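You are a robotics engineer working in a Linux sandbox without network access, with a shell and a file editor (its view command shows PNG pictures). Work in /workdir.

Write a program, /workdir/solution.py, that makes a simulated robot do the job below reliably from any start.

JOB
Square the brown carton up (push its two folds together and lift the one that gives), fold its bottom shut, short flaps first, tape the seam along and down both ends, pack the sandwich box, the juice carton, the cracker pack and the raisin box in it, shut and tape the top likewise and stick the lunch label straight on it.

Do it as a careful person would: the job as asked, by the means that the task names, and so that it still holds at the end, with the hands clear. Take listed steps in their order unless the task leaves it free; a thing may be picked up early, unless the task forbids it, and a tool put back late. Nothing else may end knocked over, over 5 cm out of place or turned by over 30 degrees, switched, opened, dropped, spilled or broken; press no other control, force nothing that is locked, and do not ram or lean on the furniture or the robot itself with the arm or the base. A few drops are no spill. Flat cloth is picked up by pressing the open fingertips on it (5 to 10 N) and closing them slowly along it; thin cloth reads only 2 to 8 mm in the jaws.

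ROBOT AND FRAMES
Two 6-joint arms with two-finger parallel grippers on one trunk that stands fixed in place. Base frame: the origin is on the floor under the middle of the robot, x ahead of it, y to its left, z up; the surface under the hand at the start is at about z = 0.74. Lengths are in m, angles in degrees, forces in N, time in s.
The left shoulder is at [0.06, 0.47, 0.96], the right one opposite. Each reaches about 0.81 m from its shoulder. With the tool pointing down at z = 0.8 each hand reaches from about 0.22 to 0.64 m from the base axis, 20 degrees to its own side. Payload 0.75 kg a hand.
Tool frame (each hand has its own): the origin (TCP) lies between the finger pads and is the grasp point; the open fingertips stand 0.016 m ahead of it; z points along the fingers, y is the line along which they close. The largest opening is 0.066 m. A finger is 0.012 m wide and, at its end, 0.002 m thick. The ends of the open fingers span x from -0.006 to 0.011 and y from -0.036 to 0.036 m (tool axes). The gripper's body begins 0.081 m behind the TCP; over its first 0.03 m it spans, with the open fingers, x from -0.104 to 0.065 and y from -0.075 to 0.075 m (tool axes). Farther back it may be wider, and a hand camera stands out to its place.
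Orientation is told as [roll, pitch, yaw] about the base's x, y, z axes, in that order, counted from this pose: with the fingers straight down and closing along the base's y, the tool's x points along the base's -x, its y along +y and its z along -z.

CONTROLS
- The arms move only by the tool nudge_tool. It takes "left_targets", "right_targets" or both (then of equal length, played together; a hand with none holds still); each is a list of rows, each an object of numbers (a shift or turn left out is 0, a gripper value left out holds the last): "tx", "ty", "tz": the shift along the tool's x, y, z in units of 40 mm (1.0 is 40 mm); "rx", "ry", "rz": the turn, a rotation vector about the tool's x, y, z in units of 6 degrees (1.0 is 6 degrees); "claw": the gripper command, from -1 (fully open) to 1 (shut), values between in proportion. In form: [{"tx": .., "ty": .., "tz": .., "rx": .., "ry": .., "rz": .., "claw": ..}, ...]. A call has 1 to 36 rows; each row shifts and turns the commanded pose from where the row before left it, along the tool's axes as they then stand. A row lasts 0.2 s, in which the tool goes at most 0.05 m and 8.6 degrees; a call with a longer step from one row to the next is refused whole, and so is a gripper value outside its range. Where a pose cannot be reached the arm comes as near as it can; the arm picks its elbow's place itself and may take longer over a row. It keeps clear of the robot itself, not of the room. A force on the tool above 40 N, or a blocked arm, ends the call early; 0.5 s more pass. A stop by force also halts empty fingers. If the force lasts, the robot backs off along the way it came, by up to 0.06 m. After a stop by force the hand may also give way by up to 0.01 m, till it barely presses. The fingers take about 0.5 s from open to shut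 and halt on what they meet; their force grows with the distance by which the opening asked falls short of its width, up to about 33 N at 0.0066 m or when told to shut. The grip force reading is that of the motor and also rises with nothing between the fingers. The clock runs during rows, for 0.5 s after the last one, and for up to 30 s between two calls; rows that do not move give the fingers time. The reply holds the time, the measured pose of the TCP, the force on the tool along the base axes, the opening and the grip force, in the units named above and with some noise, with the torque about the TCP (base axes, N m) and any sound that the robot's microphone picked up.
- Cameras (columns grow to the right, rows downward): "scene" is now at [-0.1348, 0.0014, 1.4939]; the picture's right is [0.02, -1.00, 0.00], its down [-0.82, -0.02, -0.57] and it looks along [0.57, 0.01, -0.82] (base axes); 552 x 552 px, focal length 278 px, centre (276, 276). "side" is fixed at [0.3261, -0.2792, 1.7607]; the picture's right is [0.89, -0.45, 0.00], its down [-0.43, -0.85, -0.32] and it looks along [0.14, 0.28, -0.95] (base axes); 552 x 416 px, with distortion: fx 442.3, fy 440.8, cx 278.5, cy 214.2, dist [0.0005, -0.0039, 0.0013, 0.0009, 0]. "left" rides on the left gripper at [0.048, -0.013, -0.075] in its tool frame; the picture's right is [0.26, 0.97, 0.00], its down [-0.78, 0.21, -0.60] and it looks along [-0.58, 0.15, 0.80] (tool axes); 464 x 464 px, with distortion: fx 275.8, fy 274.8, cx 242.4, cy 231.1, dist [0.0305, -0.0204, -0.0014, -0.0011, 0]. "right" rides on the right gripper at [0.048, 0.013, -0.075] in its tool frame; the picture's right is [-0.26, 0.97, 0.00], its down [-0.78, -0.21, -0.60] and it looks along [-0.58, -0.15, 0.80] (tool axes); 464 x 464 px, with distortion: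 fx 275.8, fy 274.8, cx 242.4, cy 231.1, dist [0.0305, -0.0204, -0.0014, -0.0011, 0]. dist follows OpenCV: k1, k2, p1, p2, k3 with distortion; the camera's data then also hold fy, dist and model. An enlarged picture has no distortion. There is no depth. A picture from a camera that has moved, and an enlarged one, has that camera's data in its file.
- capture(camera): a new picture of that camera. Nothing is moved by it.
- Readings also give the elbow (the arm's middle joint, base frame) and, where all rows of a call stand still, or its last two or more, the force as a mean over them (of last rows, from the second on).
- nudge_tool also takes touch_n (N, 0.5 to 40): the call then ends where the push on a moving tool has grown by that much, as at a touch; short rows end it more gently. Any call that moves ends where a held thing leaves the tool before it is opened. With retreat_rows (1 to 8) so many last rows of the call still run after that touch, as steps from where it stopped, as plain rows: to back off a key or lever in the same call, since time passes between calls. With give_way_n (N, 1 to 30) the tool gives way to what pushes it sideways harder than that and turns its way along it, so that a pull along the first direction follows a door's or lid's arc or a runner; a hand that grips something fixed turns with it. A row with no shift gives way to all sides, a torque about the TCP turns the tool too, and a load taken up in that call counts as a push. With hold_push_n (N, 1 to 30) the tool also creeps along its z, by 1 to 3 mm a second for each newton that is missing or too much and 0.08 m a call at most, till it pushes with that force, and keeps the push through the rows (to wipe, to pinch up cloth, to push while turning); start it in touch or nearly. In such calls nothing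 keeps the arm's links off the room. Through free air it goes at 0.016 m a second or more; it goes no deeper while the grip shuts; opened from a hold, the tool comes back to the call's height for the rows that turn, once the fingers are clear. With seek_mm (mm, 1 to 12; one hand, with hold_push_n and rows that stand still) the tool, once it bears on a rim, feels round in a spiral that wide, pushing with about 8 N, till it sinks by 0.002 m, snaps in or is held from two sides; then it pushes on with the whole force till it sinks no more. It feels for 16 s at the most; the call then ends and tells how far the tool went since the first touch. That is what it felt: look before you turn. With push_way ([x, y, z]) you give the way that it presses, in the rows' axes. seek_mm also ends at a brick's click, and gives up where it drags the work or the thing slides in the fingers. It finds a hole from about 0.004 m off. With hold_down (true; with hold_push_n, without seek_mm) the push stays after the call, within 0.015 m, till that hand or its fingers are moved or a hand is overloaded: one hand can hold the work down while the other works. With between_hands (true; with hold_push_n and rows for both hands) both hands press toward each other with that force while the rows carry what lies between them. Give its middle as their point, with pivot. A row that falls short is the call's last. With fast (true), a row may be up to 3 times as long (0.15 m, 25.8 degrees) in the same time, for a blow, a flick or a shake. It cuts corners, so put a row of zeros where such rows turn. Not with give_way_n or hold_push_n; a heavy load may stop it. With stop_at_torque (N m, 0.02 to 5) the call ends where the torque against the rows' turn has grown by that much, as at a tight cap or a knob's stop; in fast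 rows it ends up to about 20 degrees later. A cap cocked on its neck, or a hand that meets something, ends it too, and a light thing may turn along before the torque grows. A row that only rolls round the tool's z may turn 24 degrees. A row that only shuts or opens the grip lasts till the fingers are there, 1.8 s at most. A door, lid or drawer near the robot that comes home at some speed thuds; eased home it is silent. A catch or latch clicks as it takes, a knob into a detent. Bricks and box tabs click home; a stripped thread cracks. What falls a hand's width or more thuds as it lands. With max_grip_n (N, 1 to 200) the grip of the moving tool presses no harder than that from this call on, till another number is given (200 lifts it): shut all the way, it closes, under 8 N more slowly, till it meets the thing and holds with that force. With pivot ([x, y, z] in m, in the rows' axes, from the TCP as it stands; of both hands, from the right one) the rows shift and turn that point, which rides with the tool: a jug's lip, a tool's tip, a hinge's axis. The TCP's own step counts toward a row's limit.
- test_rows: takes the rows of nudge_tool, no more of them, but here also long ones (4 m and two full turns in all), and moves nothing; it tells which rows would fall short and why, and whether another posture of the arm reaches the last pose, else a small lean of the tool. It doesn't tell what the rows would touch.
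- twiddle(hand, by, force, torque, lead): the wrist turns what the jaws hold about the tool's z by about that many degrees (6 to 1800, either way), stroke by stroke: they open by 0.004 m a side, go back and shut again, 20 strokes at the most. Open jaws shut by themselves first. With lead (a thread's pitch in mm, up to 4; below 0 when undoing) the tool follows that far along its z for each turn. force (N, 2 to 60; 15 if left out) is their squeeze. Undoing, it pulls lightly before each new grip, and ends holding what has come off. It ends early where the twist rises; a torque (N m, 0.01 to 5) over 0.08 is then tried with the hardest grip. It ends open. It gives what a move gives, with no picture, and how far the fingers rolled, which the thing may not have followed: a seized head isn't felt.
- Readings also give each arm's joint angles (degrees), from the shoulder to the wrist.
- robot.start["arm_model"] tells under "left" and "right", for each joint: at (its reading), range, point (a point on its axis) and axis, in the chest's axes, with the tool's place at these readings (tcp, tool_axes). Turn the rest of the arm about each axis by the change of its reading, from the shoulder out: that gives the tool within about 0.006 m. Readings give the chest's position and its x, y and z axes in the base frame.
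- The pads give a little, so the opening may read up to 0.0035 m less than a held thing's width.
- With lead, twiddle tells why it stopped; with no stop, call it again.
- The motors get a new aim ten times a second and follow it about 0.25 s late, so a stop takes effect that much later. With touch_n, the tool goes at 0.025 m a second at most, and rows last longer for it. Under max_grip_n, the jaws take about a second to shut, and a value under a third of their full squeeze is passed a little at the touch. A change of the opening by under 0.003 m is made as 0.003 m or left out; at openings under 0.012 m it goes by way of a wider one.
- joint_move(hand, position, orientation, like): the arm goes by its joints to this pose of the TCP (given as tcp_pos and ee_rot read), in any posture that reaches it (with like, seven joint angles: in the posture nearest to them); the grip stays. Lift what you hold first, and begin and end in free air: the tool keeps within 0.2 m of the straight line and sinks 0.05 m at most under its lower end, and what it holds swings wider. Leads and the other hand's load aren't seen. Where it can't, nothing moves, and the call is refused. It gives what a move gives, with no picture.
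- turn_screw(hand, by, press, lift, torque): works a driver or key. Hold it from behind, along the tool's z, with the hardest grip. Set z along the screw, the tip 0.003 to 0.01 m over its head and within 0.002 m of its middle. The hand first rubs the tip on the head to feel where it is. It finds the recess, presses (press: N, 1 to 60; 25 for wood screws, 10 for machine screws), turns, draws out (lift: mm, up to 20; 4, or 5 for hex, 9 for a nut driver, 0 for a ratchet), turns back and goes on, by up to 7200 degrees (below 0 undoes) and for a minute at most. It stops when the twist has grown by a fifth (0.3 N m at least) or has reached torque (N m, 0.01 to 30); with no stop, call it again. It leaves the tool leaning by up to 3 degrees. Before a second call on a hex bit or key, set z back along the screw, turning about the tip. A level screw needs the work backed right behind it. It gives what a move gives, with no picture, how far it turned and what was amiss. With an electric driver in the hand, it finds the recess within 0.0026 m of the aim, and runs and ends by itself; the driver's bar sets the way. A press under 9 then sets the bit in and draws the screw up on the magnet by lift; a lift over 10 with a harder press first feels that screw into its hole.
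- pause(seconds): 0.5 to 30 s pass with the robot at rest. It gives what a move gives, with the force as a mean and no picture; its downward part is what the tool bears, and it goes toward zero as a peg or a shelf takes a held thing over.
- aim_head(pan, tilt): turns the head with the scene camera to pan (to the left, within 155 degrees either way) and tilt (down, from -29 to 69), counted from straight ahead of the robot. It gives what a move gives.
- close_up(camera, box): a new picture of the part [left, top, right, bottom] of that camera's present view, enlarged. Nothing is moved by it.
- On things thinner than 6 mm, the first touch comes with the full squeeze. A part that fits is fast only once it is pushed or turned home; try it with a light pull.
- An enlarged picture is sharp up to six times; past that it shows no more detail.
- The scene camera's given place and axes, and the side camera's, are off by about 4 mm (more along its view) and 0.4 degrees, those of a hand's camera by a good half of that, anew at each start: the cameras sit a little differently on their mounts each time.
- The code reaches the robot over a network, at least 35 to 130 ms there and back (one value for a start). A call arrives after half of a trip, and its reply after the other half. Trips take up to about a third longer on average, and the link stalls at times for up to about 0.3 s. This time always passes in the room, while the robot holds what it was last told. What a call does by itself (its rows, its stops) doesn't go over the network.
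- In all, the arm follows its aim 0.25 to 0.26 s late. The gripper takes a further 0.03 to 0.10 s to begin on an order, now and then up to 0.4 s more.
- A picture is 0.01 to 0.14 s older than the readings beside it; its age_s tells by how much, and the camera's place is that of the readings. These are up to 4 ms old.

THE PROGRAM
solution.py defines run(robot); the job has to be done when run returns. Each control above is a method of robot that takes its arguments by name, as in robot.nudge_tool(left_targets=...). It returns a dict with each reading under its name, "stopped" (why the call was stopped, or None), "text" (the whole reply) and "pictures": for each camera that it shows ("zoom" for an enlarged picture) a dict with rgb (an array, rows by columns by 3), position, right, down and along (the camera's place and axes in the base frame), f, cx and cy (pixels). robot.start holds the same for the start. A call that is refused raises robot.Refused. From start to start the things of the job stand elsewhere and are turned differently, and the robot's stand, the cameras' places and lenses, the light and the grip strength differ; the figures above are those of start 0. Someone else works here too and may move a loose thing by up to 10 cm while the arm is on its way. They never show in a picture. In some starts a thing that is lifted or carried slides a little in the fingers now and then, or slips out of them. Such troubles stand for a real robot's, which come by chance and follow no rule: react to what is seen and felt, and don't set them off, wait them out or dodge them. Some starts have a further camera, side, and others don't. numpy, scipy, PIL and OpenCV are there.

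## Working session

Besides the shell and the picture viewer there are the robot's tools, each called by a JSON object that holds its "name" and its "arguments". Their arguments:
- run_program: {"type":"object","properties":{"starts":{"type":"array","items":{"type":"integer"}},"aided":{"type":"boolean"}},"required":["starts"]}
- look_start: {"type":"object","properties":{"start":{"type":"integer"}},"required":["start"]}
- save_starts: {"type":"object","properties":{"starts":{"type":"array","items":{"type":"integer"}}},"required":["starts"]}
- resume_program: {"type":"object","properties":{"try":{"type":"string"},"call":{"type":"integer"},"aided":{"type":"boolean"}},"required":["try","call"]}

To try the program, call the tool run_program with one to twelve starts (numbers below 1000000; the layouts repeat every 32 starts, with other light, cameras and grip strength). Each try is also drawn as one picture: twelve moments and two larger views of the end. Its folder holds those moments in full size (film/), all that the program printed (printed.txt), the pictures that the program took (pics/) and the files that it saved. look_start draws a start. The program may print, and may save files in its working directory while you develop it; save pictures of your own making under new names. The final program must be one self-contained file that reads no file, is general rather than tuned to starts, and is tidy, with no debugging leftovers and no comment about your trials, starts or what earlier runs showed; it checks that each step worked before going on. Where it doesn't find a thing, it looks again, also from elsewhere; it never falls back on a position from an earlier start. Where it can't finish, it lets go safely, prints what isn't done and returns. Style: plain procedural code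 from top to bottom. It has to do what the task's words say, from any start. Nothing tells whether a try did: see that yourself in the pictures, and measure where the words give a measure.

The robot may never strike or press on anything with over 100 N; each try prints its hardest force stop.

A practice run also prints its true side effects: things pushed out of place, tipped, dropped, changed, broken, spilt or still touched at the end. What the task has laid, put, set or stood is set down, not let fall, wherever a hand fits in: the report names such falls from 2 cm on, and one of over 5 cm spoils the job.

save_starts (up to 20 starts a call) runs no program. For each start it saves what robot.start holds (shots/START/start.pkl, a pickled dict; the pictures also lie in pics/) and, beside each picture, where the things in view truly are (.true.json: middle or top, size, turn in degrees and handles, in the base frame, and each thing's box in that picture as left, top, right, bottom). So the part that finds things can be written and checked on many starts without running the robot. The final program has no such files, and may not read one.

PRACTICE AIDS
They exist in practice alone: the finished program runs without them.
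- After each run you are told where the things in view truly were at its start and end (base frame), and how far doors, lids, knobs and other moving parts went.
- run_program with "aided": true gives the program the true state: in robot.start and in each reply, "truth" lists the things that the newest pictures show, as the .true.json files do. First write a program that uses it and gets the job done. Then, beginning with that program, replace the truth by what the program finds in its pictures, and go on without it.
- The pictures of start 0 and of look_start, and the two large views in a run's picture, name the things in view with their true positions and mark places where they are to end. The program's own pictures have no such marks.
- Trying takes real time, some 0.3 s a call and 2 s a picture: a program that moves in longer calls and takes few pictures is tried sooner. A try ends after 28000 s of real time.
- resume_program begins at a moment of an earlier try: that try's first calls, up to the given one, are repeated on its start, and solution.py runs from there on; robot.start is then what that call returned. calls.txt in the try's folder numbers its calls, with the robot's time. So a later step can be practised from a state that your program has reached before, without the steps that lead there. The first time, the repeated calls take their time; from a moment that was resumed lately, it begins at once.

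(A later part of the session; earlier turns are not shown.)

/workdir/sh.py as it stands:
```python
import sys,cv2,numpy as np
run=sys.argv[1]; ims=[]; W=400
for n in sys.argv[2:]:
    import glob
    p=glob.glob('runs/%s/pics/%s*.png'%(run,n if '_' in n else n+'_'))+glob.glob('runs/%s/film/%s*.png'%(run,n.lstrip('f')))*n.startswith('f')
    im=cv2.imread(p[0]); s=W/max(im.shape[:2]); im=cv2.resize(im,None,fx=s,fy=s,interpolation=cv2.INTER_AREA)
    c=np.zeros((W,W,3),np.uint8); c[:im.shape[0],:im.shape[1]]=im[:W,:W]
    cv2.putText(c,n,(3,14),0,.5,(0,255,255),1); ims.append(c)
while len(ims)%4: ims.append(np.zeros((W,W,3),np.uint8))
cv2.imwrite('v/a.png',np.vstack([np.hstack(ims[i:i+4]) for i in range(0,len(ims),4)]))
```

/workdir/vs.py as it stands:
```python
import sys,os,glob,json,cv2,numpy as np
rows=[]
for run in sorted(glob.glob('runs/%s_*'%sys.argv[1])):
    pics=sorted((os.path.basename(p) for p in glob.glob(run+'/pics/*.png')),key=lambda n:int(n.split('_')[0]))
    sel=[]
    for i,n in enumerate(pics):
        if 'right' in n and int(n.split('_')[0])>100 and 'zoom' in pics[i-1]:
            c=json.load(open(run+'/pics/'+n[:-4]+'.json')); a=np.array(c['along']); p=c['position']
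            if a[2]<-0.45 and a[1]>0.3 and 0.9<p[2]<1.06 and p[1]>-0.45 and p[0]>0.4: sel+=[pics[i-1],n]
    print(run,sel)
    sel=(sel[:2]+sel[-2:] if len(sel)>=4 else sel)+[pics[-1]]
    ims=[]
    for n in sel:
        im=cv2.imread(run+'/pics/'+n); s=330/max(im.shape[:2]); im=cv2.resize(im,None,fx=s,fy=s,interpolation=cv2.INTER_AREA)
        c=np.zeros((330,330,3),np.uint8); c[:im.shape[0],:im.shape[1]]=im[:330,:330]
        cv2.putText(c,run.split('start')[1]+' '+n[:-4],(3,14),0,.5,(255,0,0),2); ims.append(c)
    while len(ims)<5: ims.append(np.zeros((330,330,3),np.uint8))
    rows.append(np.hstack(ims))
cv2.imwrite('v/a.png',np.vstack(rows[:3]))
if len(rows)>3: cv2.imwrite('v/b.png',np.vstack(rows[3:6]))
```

{"name": "run_program", "arguments": {"starts": [41024,41057,41092,41125,41158,41192]}}

```text
start 41024: the program ran to its end; ended at 1228 s after 622 calls; force stops 0; side effects: none; picture: runs/142_start41024/film.png
truly, at the start (base frame, m): brown carton middle [0.455, -0.082, 0.742], turned -106.0 degrees; sandwich box middle [0.504, 0.153, 0.764], turned -158.0 degrees; brown carton inside top [0.412, -0.07, 0.819], turned -106.0 degrees; juice carton middle [0.475, 0.225, 0.763], turned -158.0 degrees; cracker pack middle [0.448, 0.293, 0.758], turned -158.0 degrees; raisin box middle [0.422, 0.358, 0.755], turned -158.0 degrees; lunch label middle [0.544, -0.368, 0.815], turned -102.0 degrees; brown carton back bottom flap middle [0.328, -0.201, 0.751], turned to 0.0 degrees (shut 90.0, open 0.0); lunch tray middle [0.464, 0.253, 0.745], turned -158.0 degrees; brown carton front bottom flap middle [0.37, -0.057, 0.742], turned to 0.0 degrees (shut 90.0, open 0.0); brown carton back wall middle [0.413, -0.226, 0.751],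 turned to 178.0 degrees (shut 90.0, open 0.0); brown carton left bottom flap middle [0.382, -0.029, 0.749], turned to 0.0 degrees (shut 90.0, open 0.0); brown carton left wall middle [0.463, -0.053, 0.749], turned to 2.0 degrees (shut 90.0, open 0.0); brown carton back top flap middle [0.498, -0.251, 0.751], turned to 0.0 degrees (shut 90.0, open 0.0); brown carton front top flap middle [0.54, -0.107, 0.742], turned to 0.0 degrees (shut 90.0, open 0.0); brown carton left top flap middle [0.545, -0.077, 0.749], turned to 0.0 degrees (shut 90.0, open 0.0)
truly, at the end (base frame, m): brown carton middle [0.388, 0.021, 0.792], turned -32.0 degrees; sandwich box middle [0.297, -0.009, 0.767], turned -123.0 degrees; brown carton inside top [0.348, -0.044, 0.748], turned -32.0 degrees; juice carton middle [0.406, -0.073, 0.766], turned -122.0 degrees; cracker pack middle [0.358, -0.036, 0.757], turned -122.0 degrees; raisin box middle [0.371, -0.02, 0.782], turned -123.0 degrees; lunch label middle [0.34, -0.06, 0.845], turned -121.0 degrees; red tape gun middle [0.373, -0.466, 0.769], turned -77.0 degrees; brown carton back wall middle [0.313, -0.113, 0.792], turned to 92.6 degrees (shut 90.0, open 0.0); brown carton back top flap middle [0.333, -0.081, 0.843], turned to 90.2 degrees (shut 90.0, open 0.0); lunch tray middle [0.464, 0.253, 0.745], turned -158.0 degrees
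truly, parts that move: brown carton back bottom flap turns from 90 (shut) to 0 (open) degrees: 0 at the start, 0 to 90.3 on the way, 90 at the end; brown carton front bottom flap turns from 90 (shut) to 0 (open) degrees: 0 at the start, -1.4 to 90.3 on the way, 90 at the end; brown carton back wall turns from 90 (shut) to 0 (open) degrees: 178 at the start, 45 to 178 on the way, 92.6 at the end; brown carton left bottom flap turns from 90 (shut) to 0 (open) degrees: 0 at the start, 0 to 137.5 on the way, 89.7 at the end; brown carton left wall turns from 90 (shut) to 0 (open) degrees: 2 at the start, 2 to 135 on the way, 87.4 at the end; brown carton back top flap turns from 90 (shut) to 0 (open) degrees: 0 at the start, -1.5 to 90.3 on the way, 90.2 at the end; brown carton front top flap turns from 90 (shut) to 0 (open) degrees: 0 at the start, -0.5 to 90.3 on the way, 90.2 at the end; brown carton left top flap turns from 90 (shut) to 0 (open) degrees: 0 at the start, 0 to 122.9 on the way, 89.9 at the end
Starting the step anew, since a finger has slipped off its fold.
The carton is packed, taped and labelled.

start 41057: the program ran to its end; ended at 1025 s after 517 calls; force stops 0; side effects: none; picture: runs/142_start41057/film.png
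truly, at the start (base frame, m): brown carton middle [0.397, 0.088, 0.742], turned -73.0 degrees; sandwich box middle [0.479, 0.525, 0.764], turned -38.0 degrees; brown carton inside top [0.354, 0.075, 0.818], turned -73.0 degrees; juice carton middle [0.431, 0.464, 0.763], turned -38.0 degrees; cracker pack middle [0.385, 0.406, 0.758], turned -38.0 degrees; raisin box middle [0.342, 0.351, 0.755], turned -38.0 degrees; lunch label middle [0.447, -0.247, 0.815], turned -95.0 degrees; brown carton front bottom flap middle [0.312, 0.061, 0.742], turned to 0.0 degrees (shut 90.0, open 0.0); brown carton left bottom flap middle [0.307, 0.091, 0.748], turned to 0.0 degrees (shut 90.0, open 0.0); brown carton back bottom flap middle [0.357, -0.082, 0.751], turned to 0.0 degrees (shut 90.0, open 0.0); brown carton left wall middle [0.388, 0.117, 0.748], turned to 2.0 degrees (shut 90.0, open 0.0); brown carton back wall middle [0.442, -0.055, 0.751], turned to 178.0 degrees (shut 90.0, open 0.0); brown carton left top flap middle [0.469, 0.142, 0.748], turned to 0.0 degrees (shut 90.0, open 0.0); brown carton front top flap middle [0.481, 0.115, 0.742], turned to 0.0 degrees (shut 90.0, open 0.0); brown carton back top flap middle [0.526, -0.028, 0.751], turned to 0.0 degrees (shut 90.0, open 0.0); lunch tray middle [0.412, 0.44, 0.745], turned -38.0 degrees
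truly, at the end (base frame, m): brown carton middle [0.386, 0.024, 0.792], turned -27.0 degrees; sandwich box middle [0.296, -0.011, 0.767], turned 63.0 degrees; brown carton inside top [0.351, -0.044, 0.748], turned -27.0 degrees; juice carton middle [0.409, -0.067, 0.766], turned 62.0 degrees; cracker pack middle [0.358, -0.033, 0.757], turned 62.0 degrees; raisin box middle [0.367, -0.013, 0.782], turned 62.0 degrees; lunch label middle [0.344, -0.064, 0.845], turned -118.0 degrees; red tape gun middle [0.295, -0.319, 0.769], turned -93.0 degrees; lunch tray middle [0.412, 0.44, 0.745], turned -38.0 degrees; brown carton back wall middle [0.321, -0.115, 0.792], turned to 92.5 degrees (shut 90.0, open 0.0); brown carton back top flap middle [0.339, -0.081, 0.843], turned to 90.1 degrees (shut 90.0, open 0.0); label feeder middle [0.473, -0.249, 0.777], turned -96.0 degrees
truly, parts that move: brown carton front bottom flap turns from 90 (shut) to 0 (open) degrees: 0 at the start, -1.3 to 90.3 on the way, 90 at the end; brown carton left bottom flap turns from 90 (shut) to 0 (open) degrees: 0 at the start, 0 to 132.6 on the way, 89.7 at the end; brown carton back bottom flap turns from 90 (shut) to 0 (open) degrees: 0 at the start, 0 to 90.3 on the way, 90 at the end; brown carton left wall turns from 90 (shut) to 0 (open) degrees: 2 at the start, 2 to 135 on the way, 87.5 at the end; brown carton back wall turns from 90 (shut) to 0 (open) degrees: 178 at the start, 45 to 178 on the way, 92.5 at the end; brown carton left top flap turns from 90 (shut) to 0 (open) degrees: 0 at the start, 0 to 120.9 on the way, 89.9 at the end; brown carton front top flap turns from 90 (shut) to 0 (open) degrees: 0 at the start, -0.4 to 90.3 on the way, 90.2 at the end; brown carton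 back top flap turns from 90 (shut) to 0 (open) degrees: 0 at the start, -4 to 90.3 on the way, 90.1 at the end
The carton is packed, taped and labelled.

start 41092: the program ran to its end; ended at 1029 s after 529 calls; force stops 0; side effects: none; picture: runs/142_start41092/film.png
truly, at the start (base frame, m): brown carton middle [0.454, 0.088, 0.742], turned -88.0 degrees; sandwich box middle [0.513, 0.387, 0.764], turned -86.0 degrees; brown carton inside top [0.409, 0.086, 0.819], turned -88.0 degrees; juice carton middle [0.435, 0.382, 0.763], turned -86.0 degrees; cracker pack middle [0.362, 0.378, 0.758], turned -86.0 degrees; raisin box middle [0.292, 0.373, 0.755], turned -86.0 degrees; lunch label middle [0.497, -0.257, 0.815], turned -59.0 degrees; brown carton back bottom flap middle [0.37, -0.065, 0.751], turned to 0.4 degrees (shut 90.0, open 0.0); brown carton front bottom flap middle [0.365, 0.085, 0.742], turned to 0.0 degrees (shut 90.0, open 0.0); brown carton left bottom flap middle [0.368, 0.115, 0.748], turned to 0.0 degrees (shut 90.0, open 0.0); brown carton back wall middle [0.459, -0.062, 0.751], turned to 178.0 degrees (shut 90.0, open 0.0); brown carton left wall middle [0.453, 0.118, 0.748], turned to 2.0 degrees (shut 90.0, open 0.0); lunch tray middle [0.405, 0.38, 0.745], turned -86.0 degrees; brown carton back top flap middle [0.548, -0.059, 0.751], turned to 0.0 degrees (shut 90.0, open 0.0); brown carton front top flap middle [0.543, 0.091, 0.742], turned to 0.0 degrees (shut 90.0, open 0.0); brown carton left top flap middle [0.538, 0.121, 0.748], turned to 0.0 degrees (shut 90.0, open 0.0)
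truly, at the end (base frame, m): brown carton middle [0.387, 0.022, 0.792], turned -29.0 degrees; sandwich box middle [0.296, -0.015, 0.767], turned 61.0 degrees; juice carton middle [0.41, -0.073, 0.766], turned 60.0 degrees; cracker pack middle [0.357, -0.041, 0.757], turned 59.0 degrees; raisin box middle [0.369, -0.024, 0.782], turned 58.0 degrees; lunch label middle [0.349, -0.066, 0.845], turned -119.0 degrees; red tape gun middle [0.301, -0.318, 0.769], turned -94.0 degrees; lunch tray middle [0.405, 0.38, 0.745], turned -86.0 degrees; brown carton back wall middle [0.319, -0.116, 0.792], turned to 92.4 degrees (shut 90.0, open 0.0); brown carton back top flap middle [0.337, -0.083, 0.843], turned to 90.2 degrees (shut 90.0, open 0.0)
truly, parts that move: brown carton back bottom flap turns from 90 (shut) to 0 (open) degrees: 0.4 at the start, 0.4 to 90.4 on the way, 90 at the end; brown carton front bottom flap turns from 90 (shut) to 0 (open) degrees: 0 at the start, -1.3 to 90.3 on the way, 90 at the end; brown carton left bottom flap turns from 90 (shut) to 0 (open) degrees: 0 at the start, 0 to 128.5 on the way, 89.7 at the end; brown carton back wall turns from 90 (shut) to 0 (open) degrees: 178 at the start, 45 to 178 on the way, 92.4 at the end; brown carton left wall turns from 90 (shut) to 0 (open) degrees: 2 at the start, 2 to 135 on the way, 87.6 at the end; brown carton back top flap turns from 90 (shut) to 0 (open) degrees: 0 at the start, -1.5 to 90.3 on the way, 90.2 at the end; brown carton front top flap turns from 90 (shut) to 0 (open) degrees: 0 at the start, -0.3 to 90.3 on the way, 90.2 at the end; brown carton left top flap turns from 90 (shut) to 0 (open) degrees: 0 at the start, 0 to 123.2 on the way, 89.9 at the end
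The carton is packed, taped and labelled.

start 41125: the program ran to its end; ended at 1121 s after 566 calls; force stops 0; side effects: none; picture: runs/142_start41125/film.png
truly, at the start (base frame, m): sandwich box middle [0.475, 0.236, 0.764], turned -90.0 degrees; brown carton inside top [0.291, -0.035, 0.819], turned -115.0 degrees; juice carton middle [0.397, 0.237, 0.763], turned -90.0 degrees; cracker pack middle [0.324, 0.237, 0.758], turned -90.0 degrees; raisin box middle [0.254, 0.238, 0.755], turned -90.0 degrees; lunch label middle [0.438, -0.364, 0.815], turned -97.0 degrees; lunch tray middle [0.367, 0.237, 0.745], turned -90.0 degrees; brown carton back wall middle [0.267, -0.19, 0.751], turned to 178.0 degrees (shut 90.0, open 0.0); brown carton left wall middle [0.344, -0.027, 0.749], turned to 2.0 degrees (shut 90.0, open 0.0); brown carton front top flap middle [0.411, -0.092, 0.742], turned to 0.0 degrees (shut 90.0, open 0.0); brown carton left top flap middle [0.421, -0.063, 0.749], turned to 0.0 degrees (shut 90.0, open 0.0); brown carton back top flap middle [0.347, -0.228, 0.751], turned to 0.0 degrees (shut 90.0, open 0.0); brown carton front bottom flap middle [0.251, -0.016, 0.742], turned to 0.0 degrees (shut 90.0, open 0.0); brown carton left bottom flap middle [0.267, 0.009, 0.749], turned to 0.0 degrees (shut 90.0, open 0.0); brown carton back bottom flap middle [0.187, -0.152, 0.751], turned to 0.0 degrees (shut 90.0, open 0.0); teal t-shirt middle [0.658, 0.359, 0.788], its own corners (two of the hem, then the upper outer ends) [[0.666, 0.265, 0.748], [0.639, 0.369, 0.746], [0.787, 0.278, 0.756], [0.598, 0.29, 0.745]], the middle of its top edge [0.69, 0.469, 0.749], 12% lying open
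truly, at the end (base frame, m): brown carton middle [0.376, 0.0, 0.792], turned -28.0 degrees; sandwich box middle [0.287, -0.037, 0.767], turned -119.0 degrees; brown carton inside top [0.34, -0.067, 0.748], turned -28.0 degrees; juice carton middle [0.397, -0.092, 0.766], turned -116.0 degrees; cracker pack middle [0.347, -0.059, 0.757], turned -118.0 degrees; raisin box middle [0.353, -0.043, 0.782], turned 62.0 degrees; lunch label middle [0.335, -0.089, 0.845], turned -119.0 degrees; red tape gun middle [0.288, -0.443, 0.769], turned -96.0 degrees; label feeder middle [0.463, -0.367, 0.777], turned -97.0 degrees; lunch tray middle [0.367, 0.237, 0.745], turned -90.0 degrees; brown carton back wall middle [0.307, -0.137, 0.792], turned to 91.9 degrees (shut 90.0, open 0.0); brown carton back top flap middle [0.325, -0.104, 0.843], turned to 90.1 degrees (shut 90.0, open 0.0); brown carton right top flap middle [0.401, -0.102, 0.839], turned to 89.9 degrees (shut 90.0, open 0.0)
truly, parts that move: brown carton back wall turns from 90 (shut) to 0 (open) degrees: 178 at the start, 45.1 to 178 on the way, 91.9 at the end; brown carton left wall turns from 90 (shut) to 0 (open) degrees: 2 at the start, 2 to 134.9 on the way, 88.1 at the end; brown carton front top flap turns from 90 (shut) to 0 (open) degrees: 0 at the start, 0 to 90.3 on the way, 90.2 at the end; brown carton left top flap turns from 90 (shut) to 0 (open) degrees: 0 at the start, 0 to 122.1 on the way, 89.9 at the end; brown carton back top flap turns from 90 (shut) to 0 (open) degrees: 0 at the start, -2.3 to 90.3 on the way, 90.1 at the end; brown carton front bottom flap turns from 90 (shut) to 0 (open) degrees: 0 at the start, -2.1 to 90.3 on the way, 90 at the end; brown carton left bottom flap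 turns from 90 (shut) to 0 (open) degrees: 0 at the start, 0 to 135.8 on the way, 89.7 at the end; brown carton back bottom flap turns from 90 (shut) to 0 (open) degrees: 0 at the start, -1.1 to 90.3 on the way, 90 at the end
The carton is packed, taped and labelled.

start 41158: the program ran to its end; ended at 1072 s after 552 calls; force stops 0; side effects: none; picture: runs/142_start41158/film.png
truly, at the start (base frame, m): brown carton middle [0.469, -0.058, 0.742], turned -111.0 degrees; sandwich box middle [0.574, 0.123, 0.764], turned -175.0 degrees; brown carton inside top [0.428, -0.042, 0.818], turned -111.0 degrees; juice carton middle [0.568, 0.201, 0.763], turned -175.0 degrees; cracker pack middle [0.561, 0.274, 0.758], turned -175.0 degrees; raisin box middle [0.556, 0.343, 0.755], turned -175.0 degrees; lunch label middle [0.558, -0.363, 0.815], turned -98.0 degrees; brown carton back bottom flap middle [0.333, -0.166, 0.751], turned to 0.0 degrees (shut 90.0, open 0.0); brown carton front bottom flap middle [0.386, -0.026, 0.742], turned to 0.0 degrees (shut 90.0, open 0.0); brown carton left bottom flap middle [0.4, 0.001, 0.748], turned to 0.0 degrees (shut 90.0, open 0.0); brown carton back wall middle [0.416, -0.198, 0.751], turned to 178.0 degrees (shut 90.0, open 0.0); brown carton left wall middle [0.48, -0.029, 0.748], turned to 2.0 degrees (shut 90.0, open 0.0); brown carton back top flap middle [0.499, -0.229, 0.751], turned to 0.0 degrees (shut 90.0, open 0.0); lunch tray middle [0.565, 0.231, 0.745], turned -175.0 degrees; brown carton front top flap middle [0.552, -0.089, 0.742], turned to 0.0 degrees (shut 90.0, open 0.0); brown carton left top flap middle [0.559, -0.059, 0.748], turned to 0.0 degrees (shut 90.0, open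 0.0)
truly, at the end (base frame, m): brown carton middle [0.405, 0.02, 0.792], turned -31.0 degrees; sandwich box middle [0.312, -0.008, 0.767], turned 58.0 degrees; brown carton inside top [0.365, -0.045, 0.748], turned -31.0 degrees; juice carton middle [0.424, -0.068, 0.766], turned 58.0 degrees; cracker pack middle [0.371, -0.038, 0.757], turned -121.0 degrees; raisin box middle [0.383, -0.02, 0.782], turned -121.0 degrees; lunch label middle [0.356, -0.061, 0.845], turned -121.0 degrees; red tape gun middle [0.404, -0.463, 0.769], turned -82.0 degrees; brown carton back wall middle [0.328, -0.113, 0.792], turned to 91.7 degrees (shut 90.0, open 0.0); brown carton back top flap middle [0.348, -0.08, 0.843], turned to 90.3 degrees (shut 90.0, open 0.0)
truly, parts that move: brown carton back bottom flap turns from 90 (shut) to 0 (open) degrees: 0 at the start, 0 to 90.4 on the way, 90 at the end; brown carton front bottom flap turns from 90 (shut) to 0 (open) degrees: 0 at the start, -1.4 to 90.3 on the way, 90 at the end; brown carton left bottom flap turns from 90 (shut) to 0 (open) degrees: 0 at the start, 0 to 133.2 on the way, 89.7 at the end; brown carton back wall turns from 90 (shut) to 0 (open) degrees: 178 at the start, 45 to 178 on the way, 91.7 at the end; brown carton left wall turns from 90 (shut) to 0 (open) degrees: 2 at the start, 2 to 135 on the way, 88.3 at the end; brown carton back top flap turns from 90 (shut) to 0 (open) degrees: 0 at the start, -1.4 to 90.3 on the way, 90.3 at the end; brown carton front top flap turns from 90 (shut) to 0 (open) degrees: 0 at the start, -0.4 to 90.3 on the way, 90.2 at the end; brown carton left top flap turns from 90 (shut) to 0 (open) degrees: 0 at the start, 0 to 125.1 on the way, 90 at the end
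The carton is packed, taped and labelled.

start 41192: the program ran to its end; ended at 1016 s after 521 calls; force stops 0; side effects: none; picture: runs/142_start41192/film.png
truly, at the start (base frame, m): brown carton middle [0.461, 0.026, 0.742], turned -108.0 degrees; sandwich box middle [0.569, 0.283, 0.764], turned -89.0 degrees; brown carton inside top [0.419, 0.039, 0.818], turned -108.0 degrees; juice carton middle [0.491, 0.281, 0.763], turned -89.0 degrees; cracker pack middle [0.418, 0.279, 0.758], turned -89.0 degrees; raisin box middle [0.348, 0.277, 0.755], turned -89.0 degrees; lunch label middle [0.522, -0.372, 0.815], turned -72.0 degrees; brown carton back bottom flap middle [0.331, -0.09, 0.751], turned to 0.0 degrees (shut 90.0, open 0.0); brown carton back wall middle [0.416, -0.117, 0.751], turned to 178.0 degrees (shut 90.0, open 0.0); lunch tray middle [0.461, 0.28, 0.745], turned -89.0 degrees; brown carton front bottom flap middle [0.377, 0.053, 0.742], turned to 0.0 degrees (shut 90.0, open 0.0); brown carton left bottom flap middle [0.39, 0.08, 0.748], turned to 0.0 degrees (shut 90.0, open 0.0); brown carton left wall middle [0.471, 0.054, 0.748], turned to 2.0 degrees (shut 90.0, open 0.0); brown carton back top flap middle [0.501, -0.144, 0.751], turned to 0.0 degrees (shut 90.0, open 0.0); brown carton front top flap middle [0.546, -0.001, 0.742], turned to 0.0 degrees (shut 90.0, open 0.0); brown carton left top flap middle [0.552, 0.029, 0.748], turned to 0.0 degrees (shut 90.0, open 0.0)
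truly, at the end (base frame, m): brown carton middle [0.403, 0.014, 0.792], turned -31.0 degrees; sandwich box middle [0.312, -0.013, 0.767], turned 59.0 degrees; juice carton middle [0.418, -0.076, 0.766], turned 59.0 degrees; cracker pack middle [0.371, -0.04, 0.757], turned 58.0 degrees; raisin box middle [0.382, -0.023, 0.782], turned 59.0 degrees; lunch label middle [0.357, -0.068, 0.845], turned -120.0 degrees; red tape gun middle [0.363, -0.42, 0.769], turned -83.0 degrees; brown carton back wall middle [0.329, -0.121, 0.792], turned to 92.2 degrees (shut 90.0, open 0.0); brown carton back top flap middle [0.349, -0.088, 0.843], turned to 90.2 degrees (shut 90.0, open 0.0); lunch tray middle [0.461, 0.28, 0.745], turned -89.0 degrees
truly, parts that move: brown carton back bottom flap turns from 90 (shut) to 0 (open) degrees: 0 at the start, -1.3 to 90.3 on the way, 90 at the end; brown carton back wall turns from 90 (shut) to 0 (open) degrees: 178 at the start, 45 to 178 on the way, 92.2 at the end; brown carton front bottom flap turns from 90 (shut) to 0 (open) degrees: 0 at the start, -1.5 to 90.3 on the way, 90 at the end; brown carton left bottom flap turns from 90 (shut) to 0 (open) degrees: 0 at the start, 0 to 134.2 on the way, 89.7 at the end; brown carton left wall turns from 90 (shut) to 0 (open) degrees: 2 at the start, 2 to 135 on the way, 87.8 at the end; brown carton back top flap turns from 90 (shut) to 0 (open) degrees: 0 at the start, -1.4 to 90.3 on the way, 90.2 at the end; brown carton front top flap turns from 90 (shut) to 0 (open) degrees: 0 at the start, -0.1 to 90.4 on the way, 90.2 at the end; brown carton left top flap turns from 90 (shut) to 0 (open) degrees: 0 at the start, 0 to 124.5 on the way, 89.9 at the end
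The carton is packed, taped and labelled.
```

```bash
cd /workdir && python3 sh.py 141_start40075 286 288 524 526 && cp v/a.png v/c.png && python3 sh.py 141_start40108 290 292 527 529 && cp v/a.png v/d.png && python3 -c "
import cv2,numpy as np
cv2.imwrite('v/c.png',np.vstack([cv2.imread('v/c.png'),cv2.imread('v/d.png')]))" && sed -i 's/p\[0\]>0.4/p[0]>0.36/; s/0.9<p\[2\]<1.06/0.88<p[2]<1.08/' vs.py && python3 vs.py 142
```

```text
runs/142_start41024 ['382_zoom.png', '385_right.png', '622_zoom.png', '624_right.png']
runs/142_start41057 ['276_zoom.png', '278_right.png', '514_zoom.png', '516_right.png']
runs/142_start41092 ['290_zoom.png', '292_right.png', '524_zoom.png', '526_right.png']
runs/142_start41125 ['315_zoom.png', '317_right.png', '562_zoom.png', '564_right.png']
runs/142_start41158 ['273_zoom.png', '275_right.png', '550_zoom.png', '552_right.png']
runs/142_start41192 ['276_zoom.png', '278_right.png', '514_zoom.png', '516_right.png']
```

View /workdir/v/c.png

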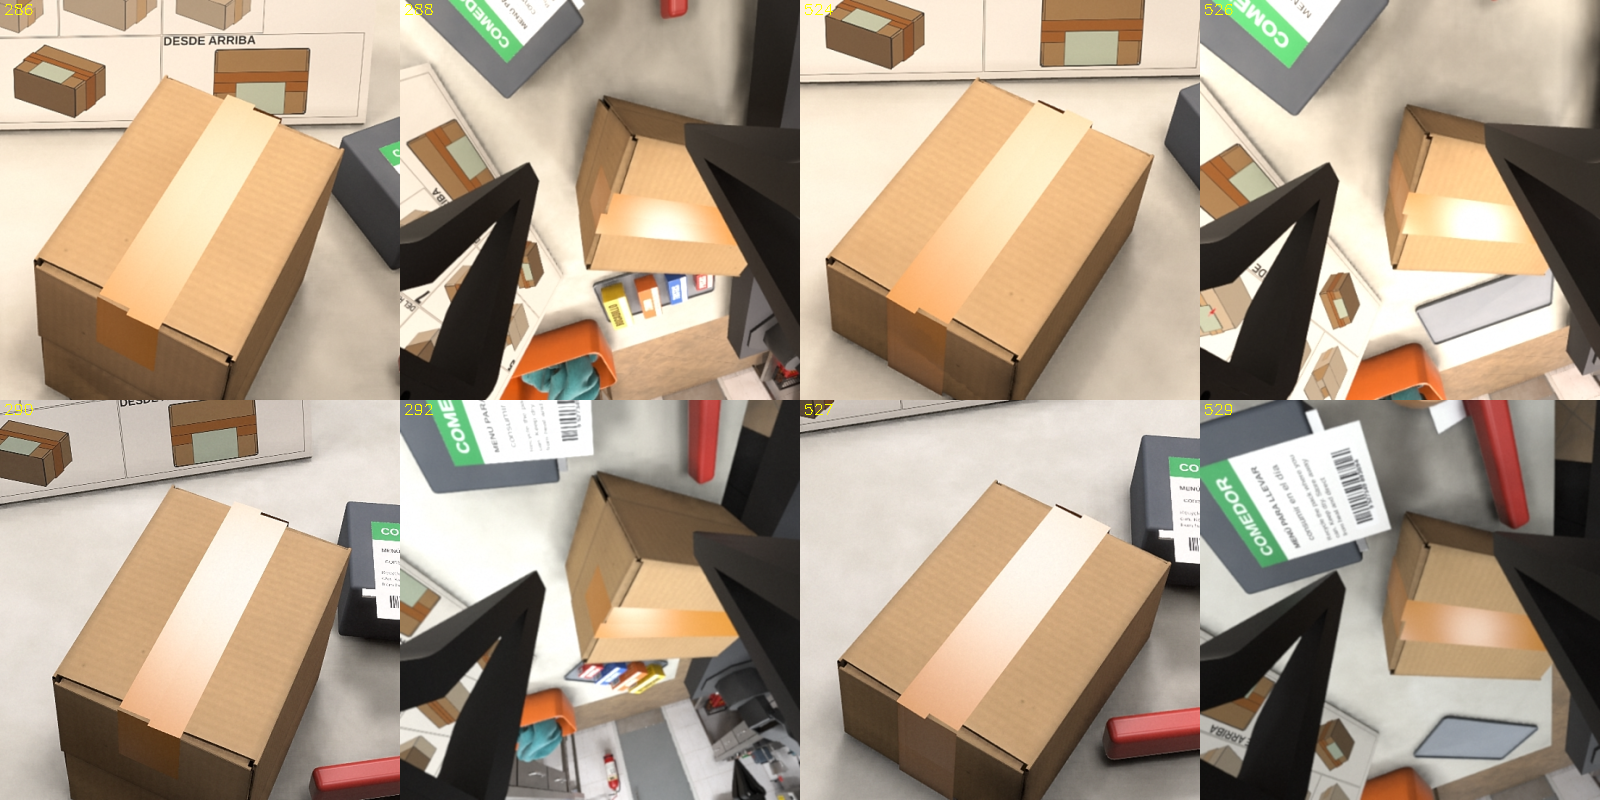

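View /workdir/v/a.png

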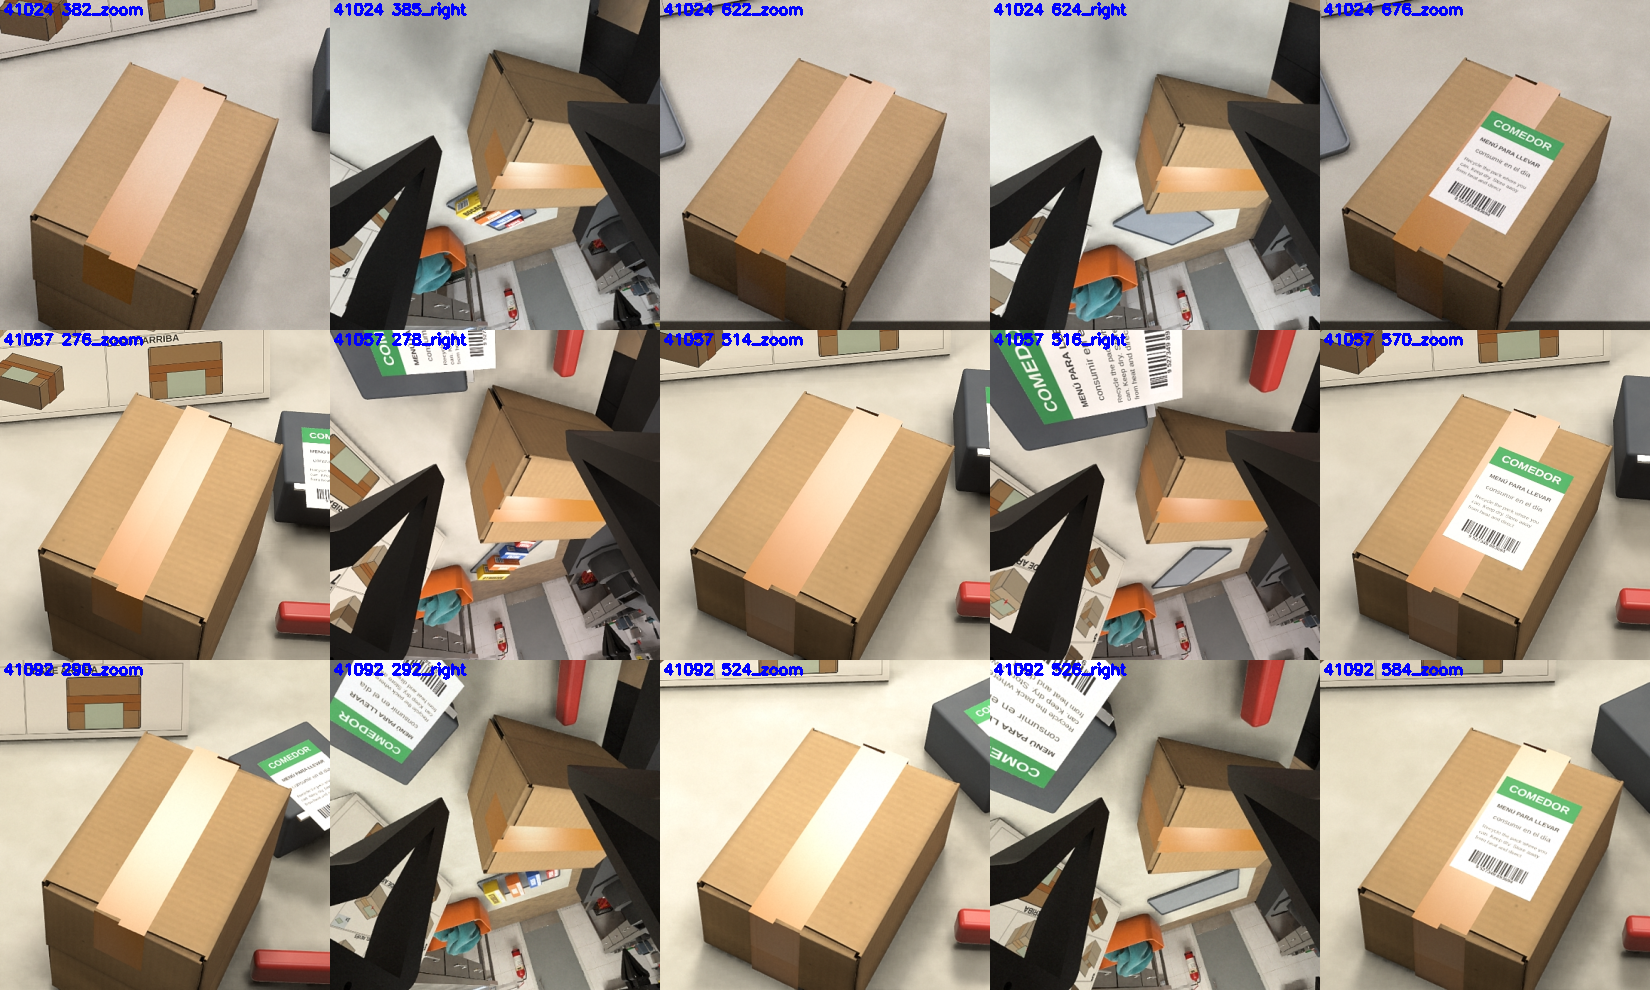

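View /workdir/v/b.png

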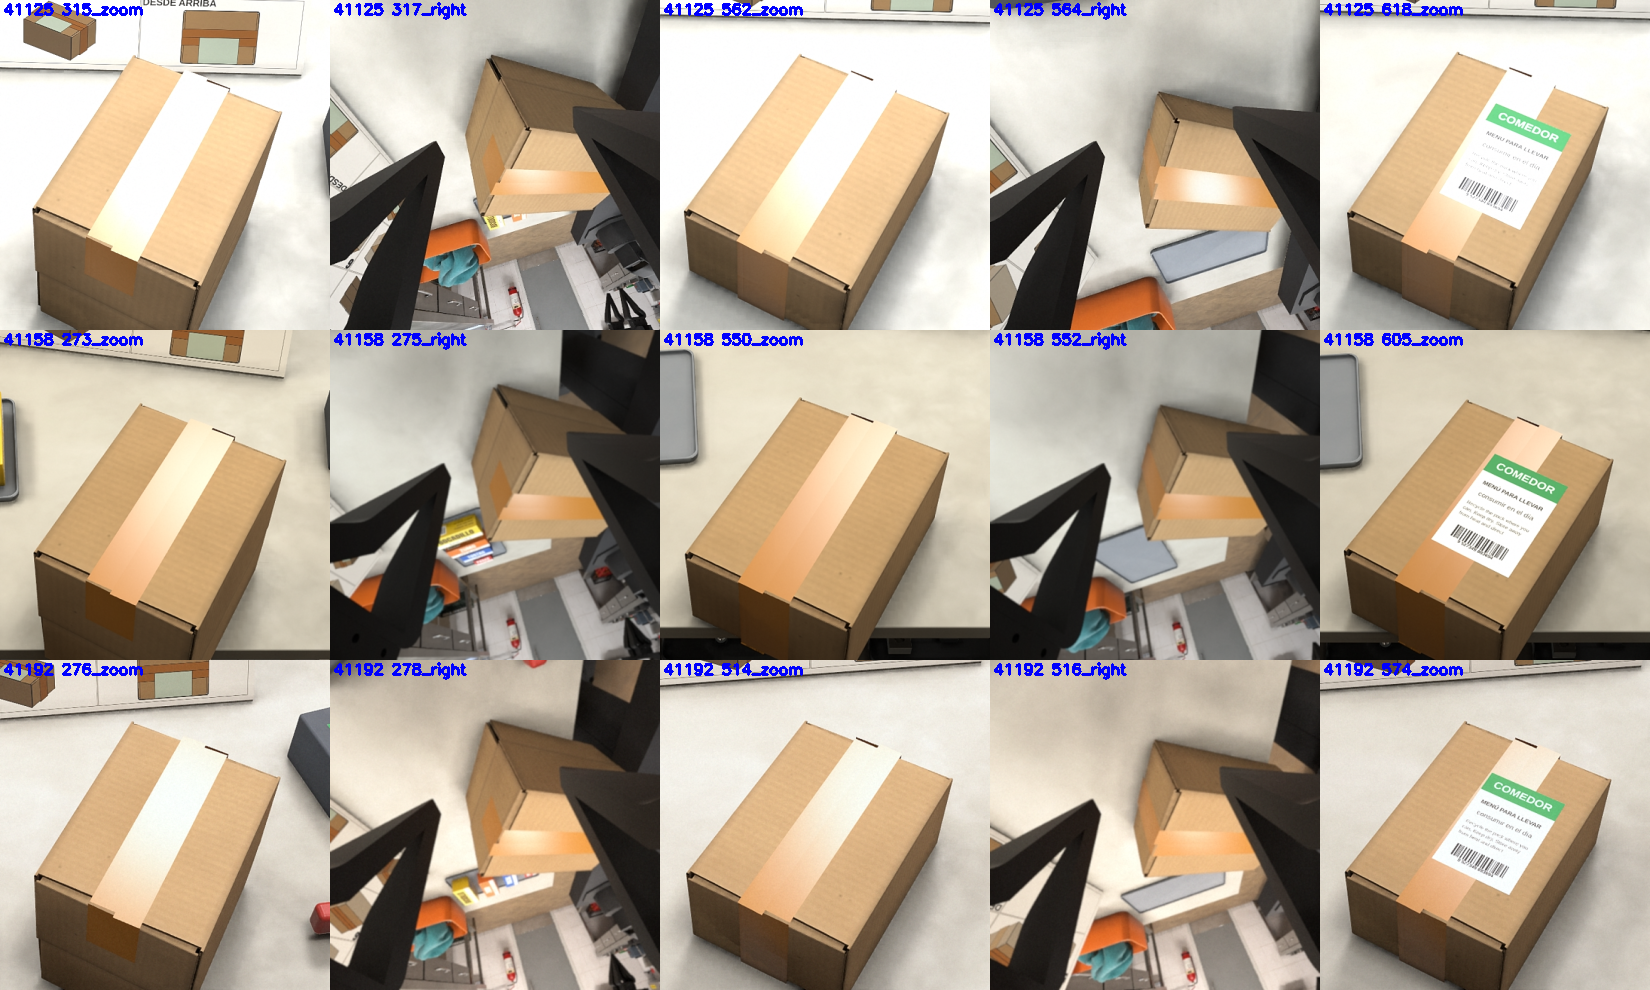

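```bash
cd /workdir && cat lg.sh; for r in runs/141_* runs/142_*; do echo "== $r"; ls $r | tr '\n' ' '; echo; grep -i -E "slip|left the|leaves|thud|blocked|crack|drop" $r/calls.txt | cut -c1-220 | head -8; done
```

```text
#!/bin/bash
# lg.sh run fromjob [width]
d=$(ls -d /workdir/runs/*${1} | tail -1); awk "/== ${2:-0} /{f=1} f" $d/log.txt | sed -E 's/  */ /g; s/\[ /[/g; s/ \]/]/g; s/([^0-9])0\.([0-9])/\1.\2/g; s/([0-9])\.0?([] ])/\1\2/g; s/([0-9][0-9]\.[0-9])[0-9]+/\1/g' | cut -c1-${3:-190}
== runs/141_start40025
calls.txt film film.png pics printed.txt solution.py 
== runs/141_start40034
calls.txt film film.png pics printed.txt solution.py 
== runs/141_start40075
calls.txt film film.png pics printed.txt solution.py 
== runs/141_start40108
calls.txt film film.png pics printed.txt solution.py 
== runs/141_start40145
calls.txt film film.png pics printed.txt solution.py 
== runs/141_start40179
calls.txt film film.png pics printed.txt solution.py 
== runs/142_start41024
calls.txt film film.png pics printed.txt solution.py 
== runs/142_start41057
calls.txt film film.png pics printed.txt solution.py 
== runs/142_start41092
calls.txt film film.png pics printed.txt solution.py 
== runs/142_start41125
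calls.txt film film.png pics printed.txt solution.py 
== runs/142_start41158
calls.txt film film.png pics printed.txt solution.py 
== runs/142_start41192
calls.txt film film.png pics printed.txt solution.py 
```

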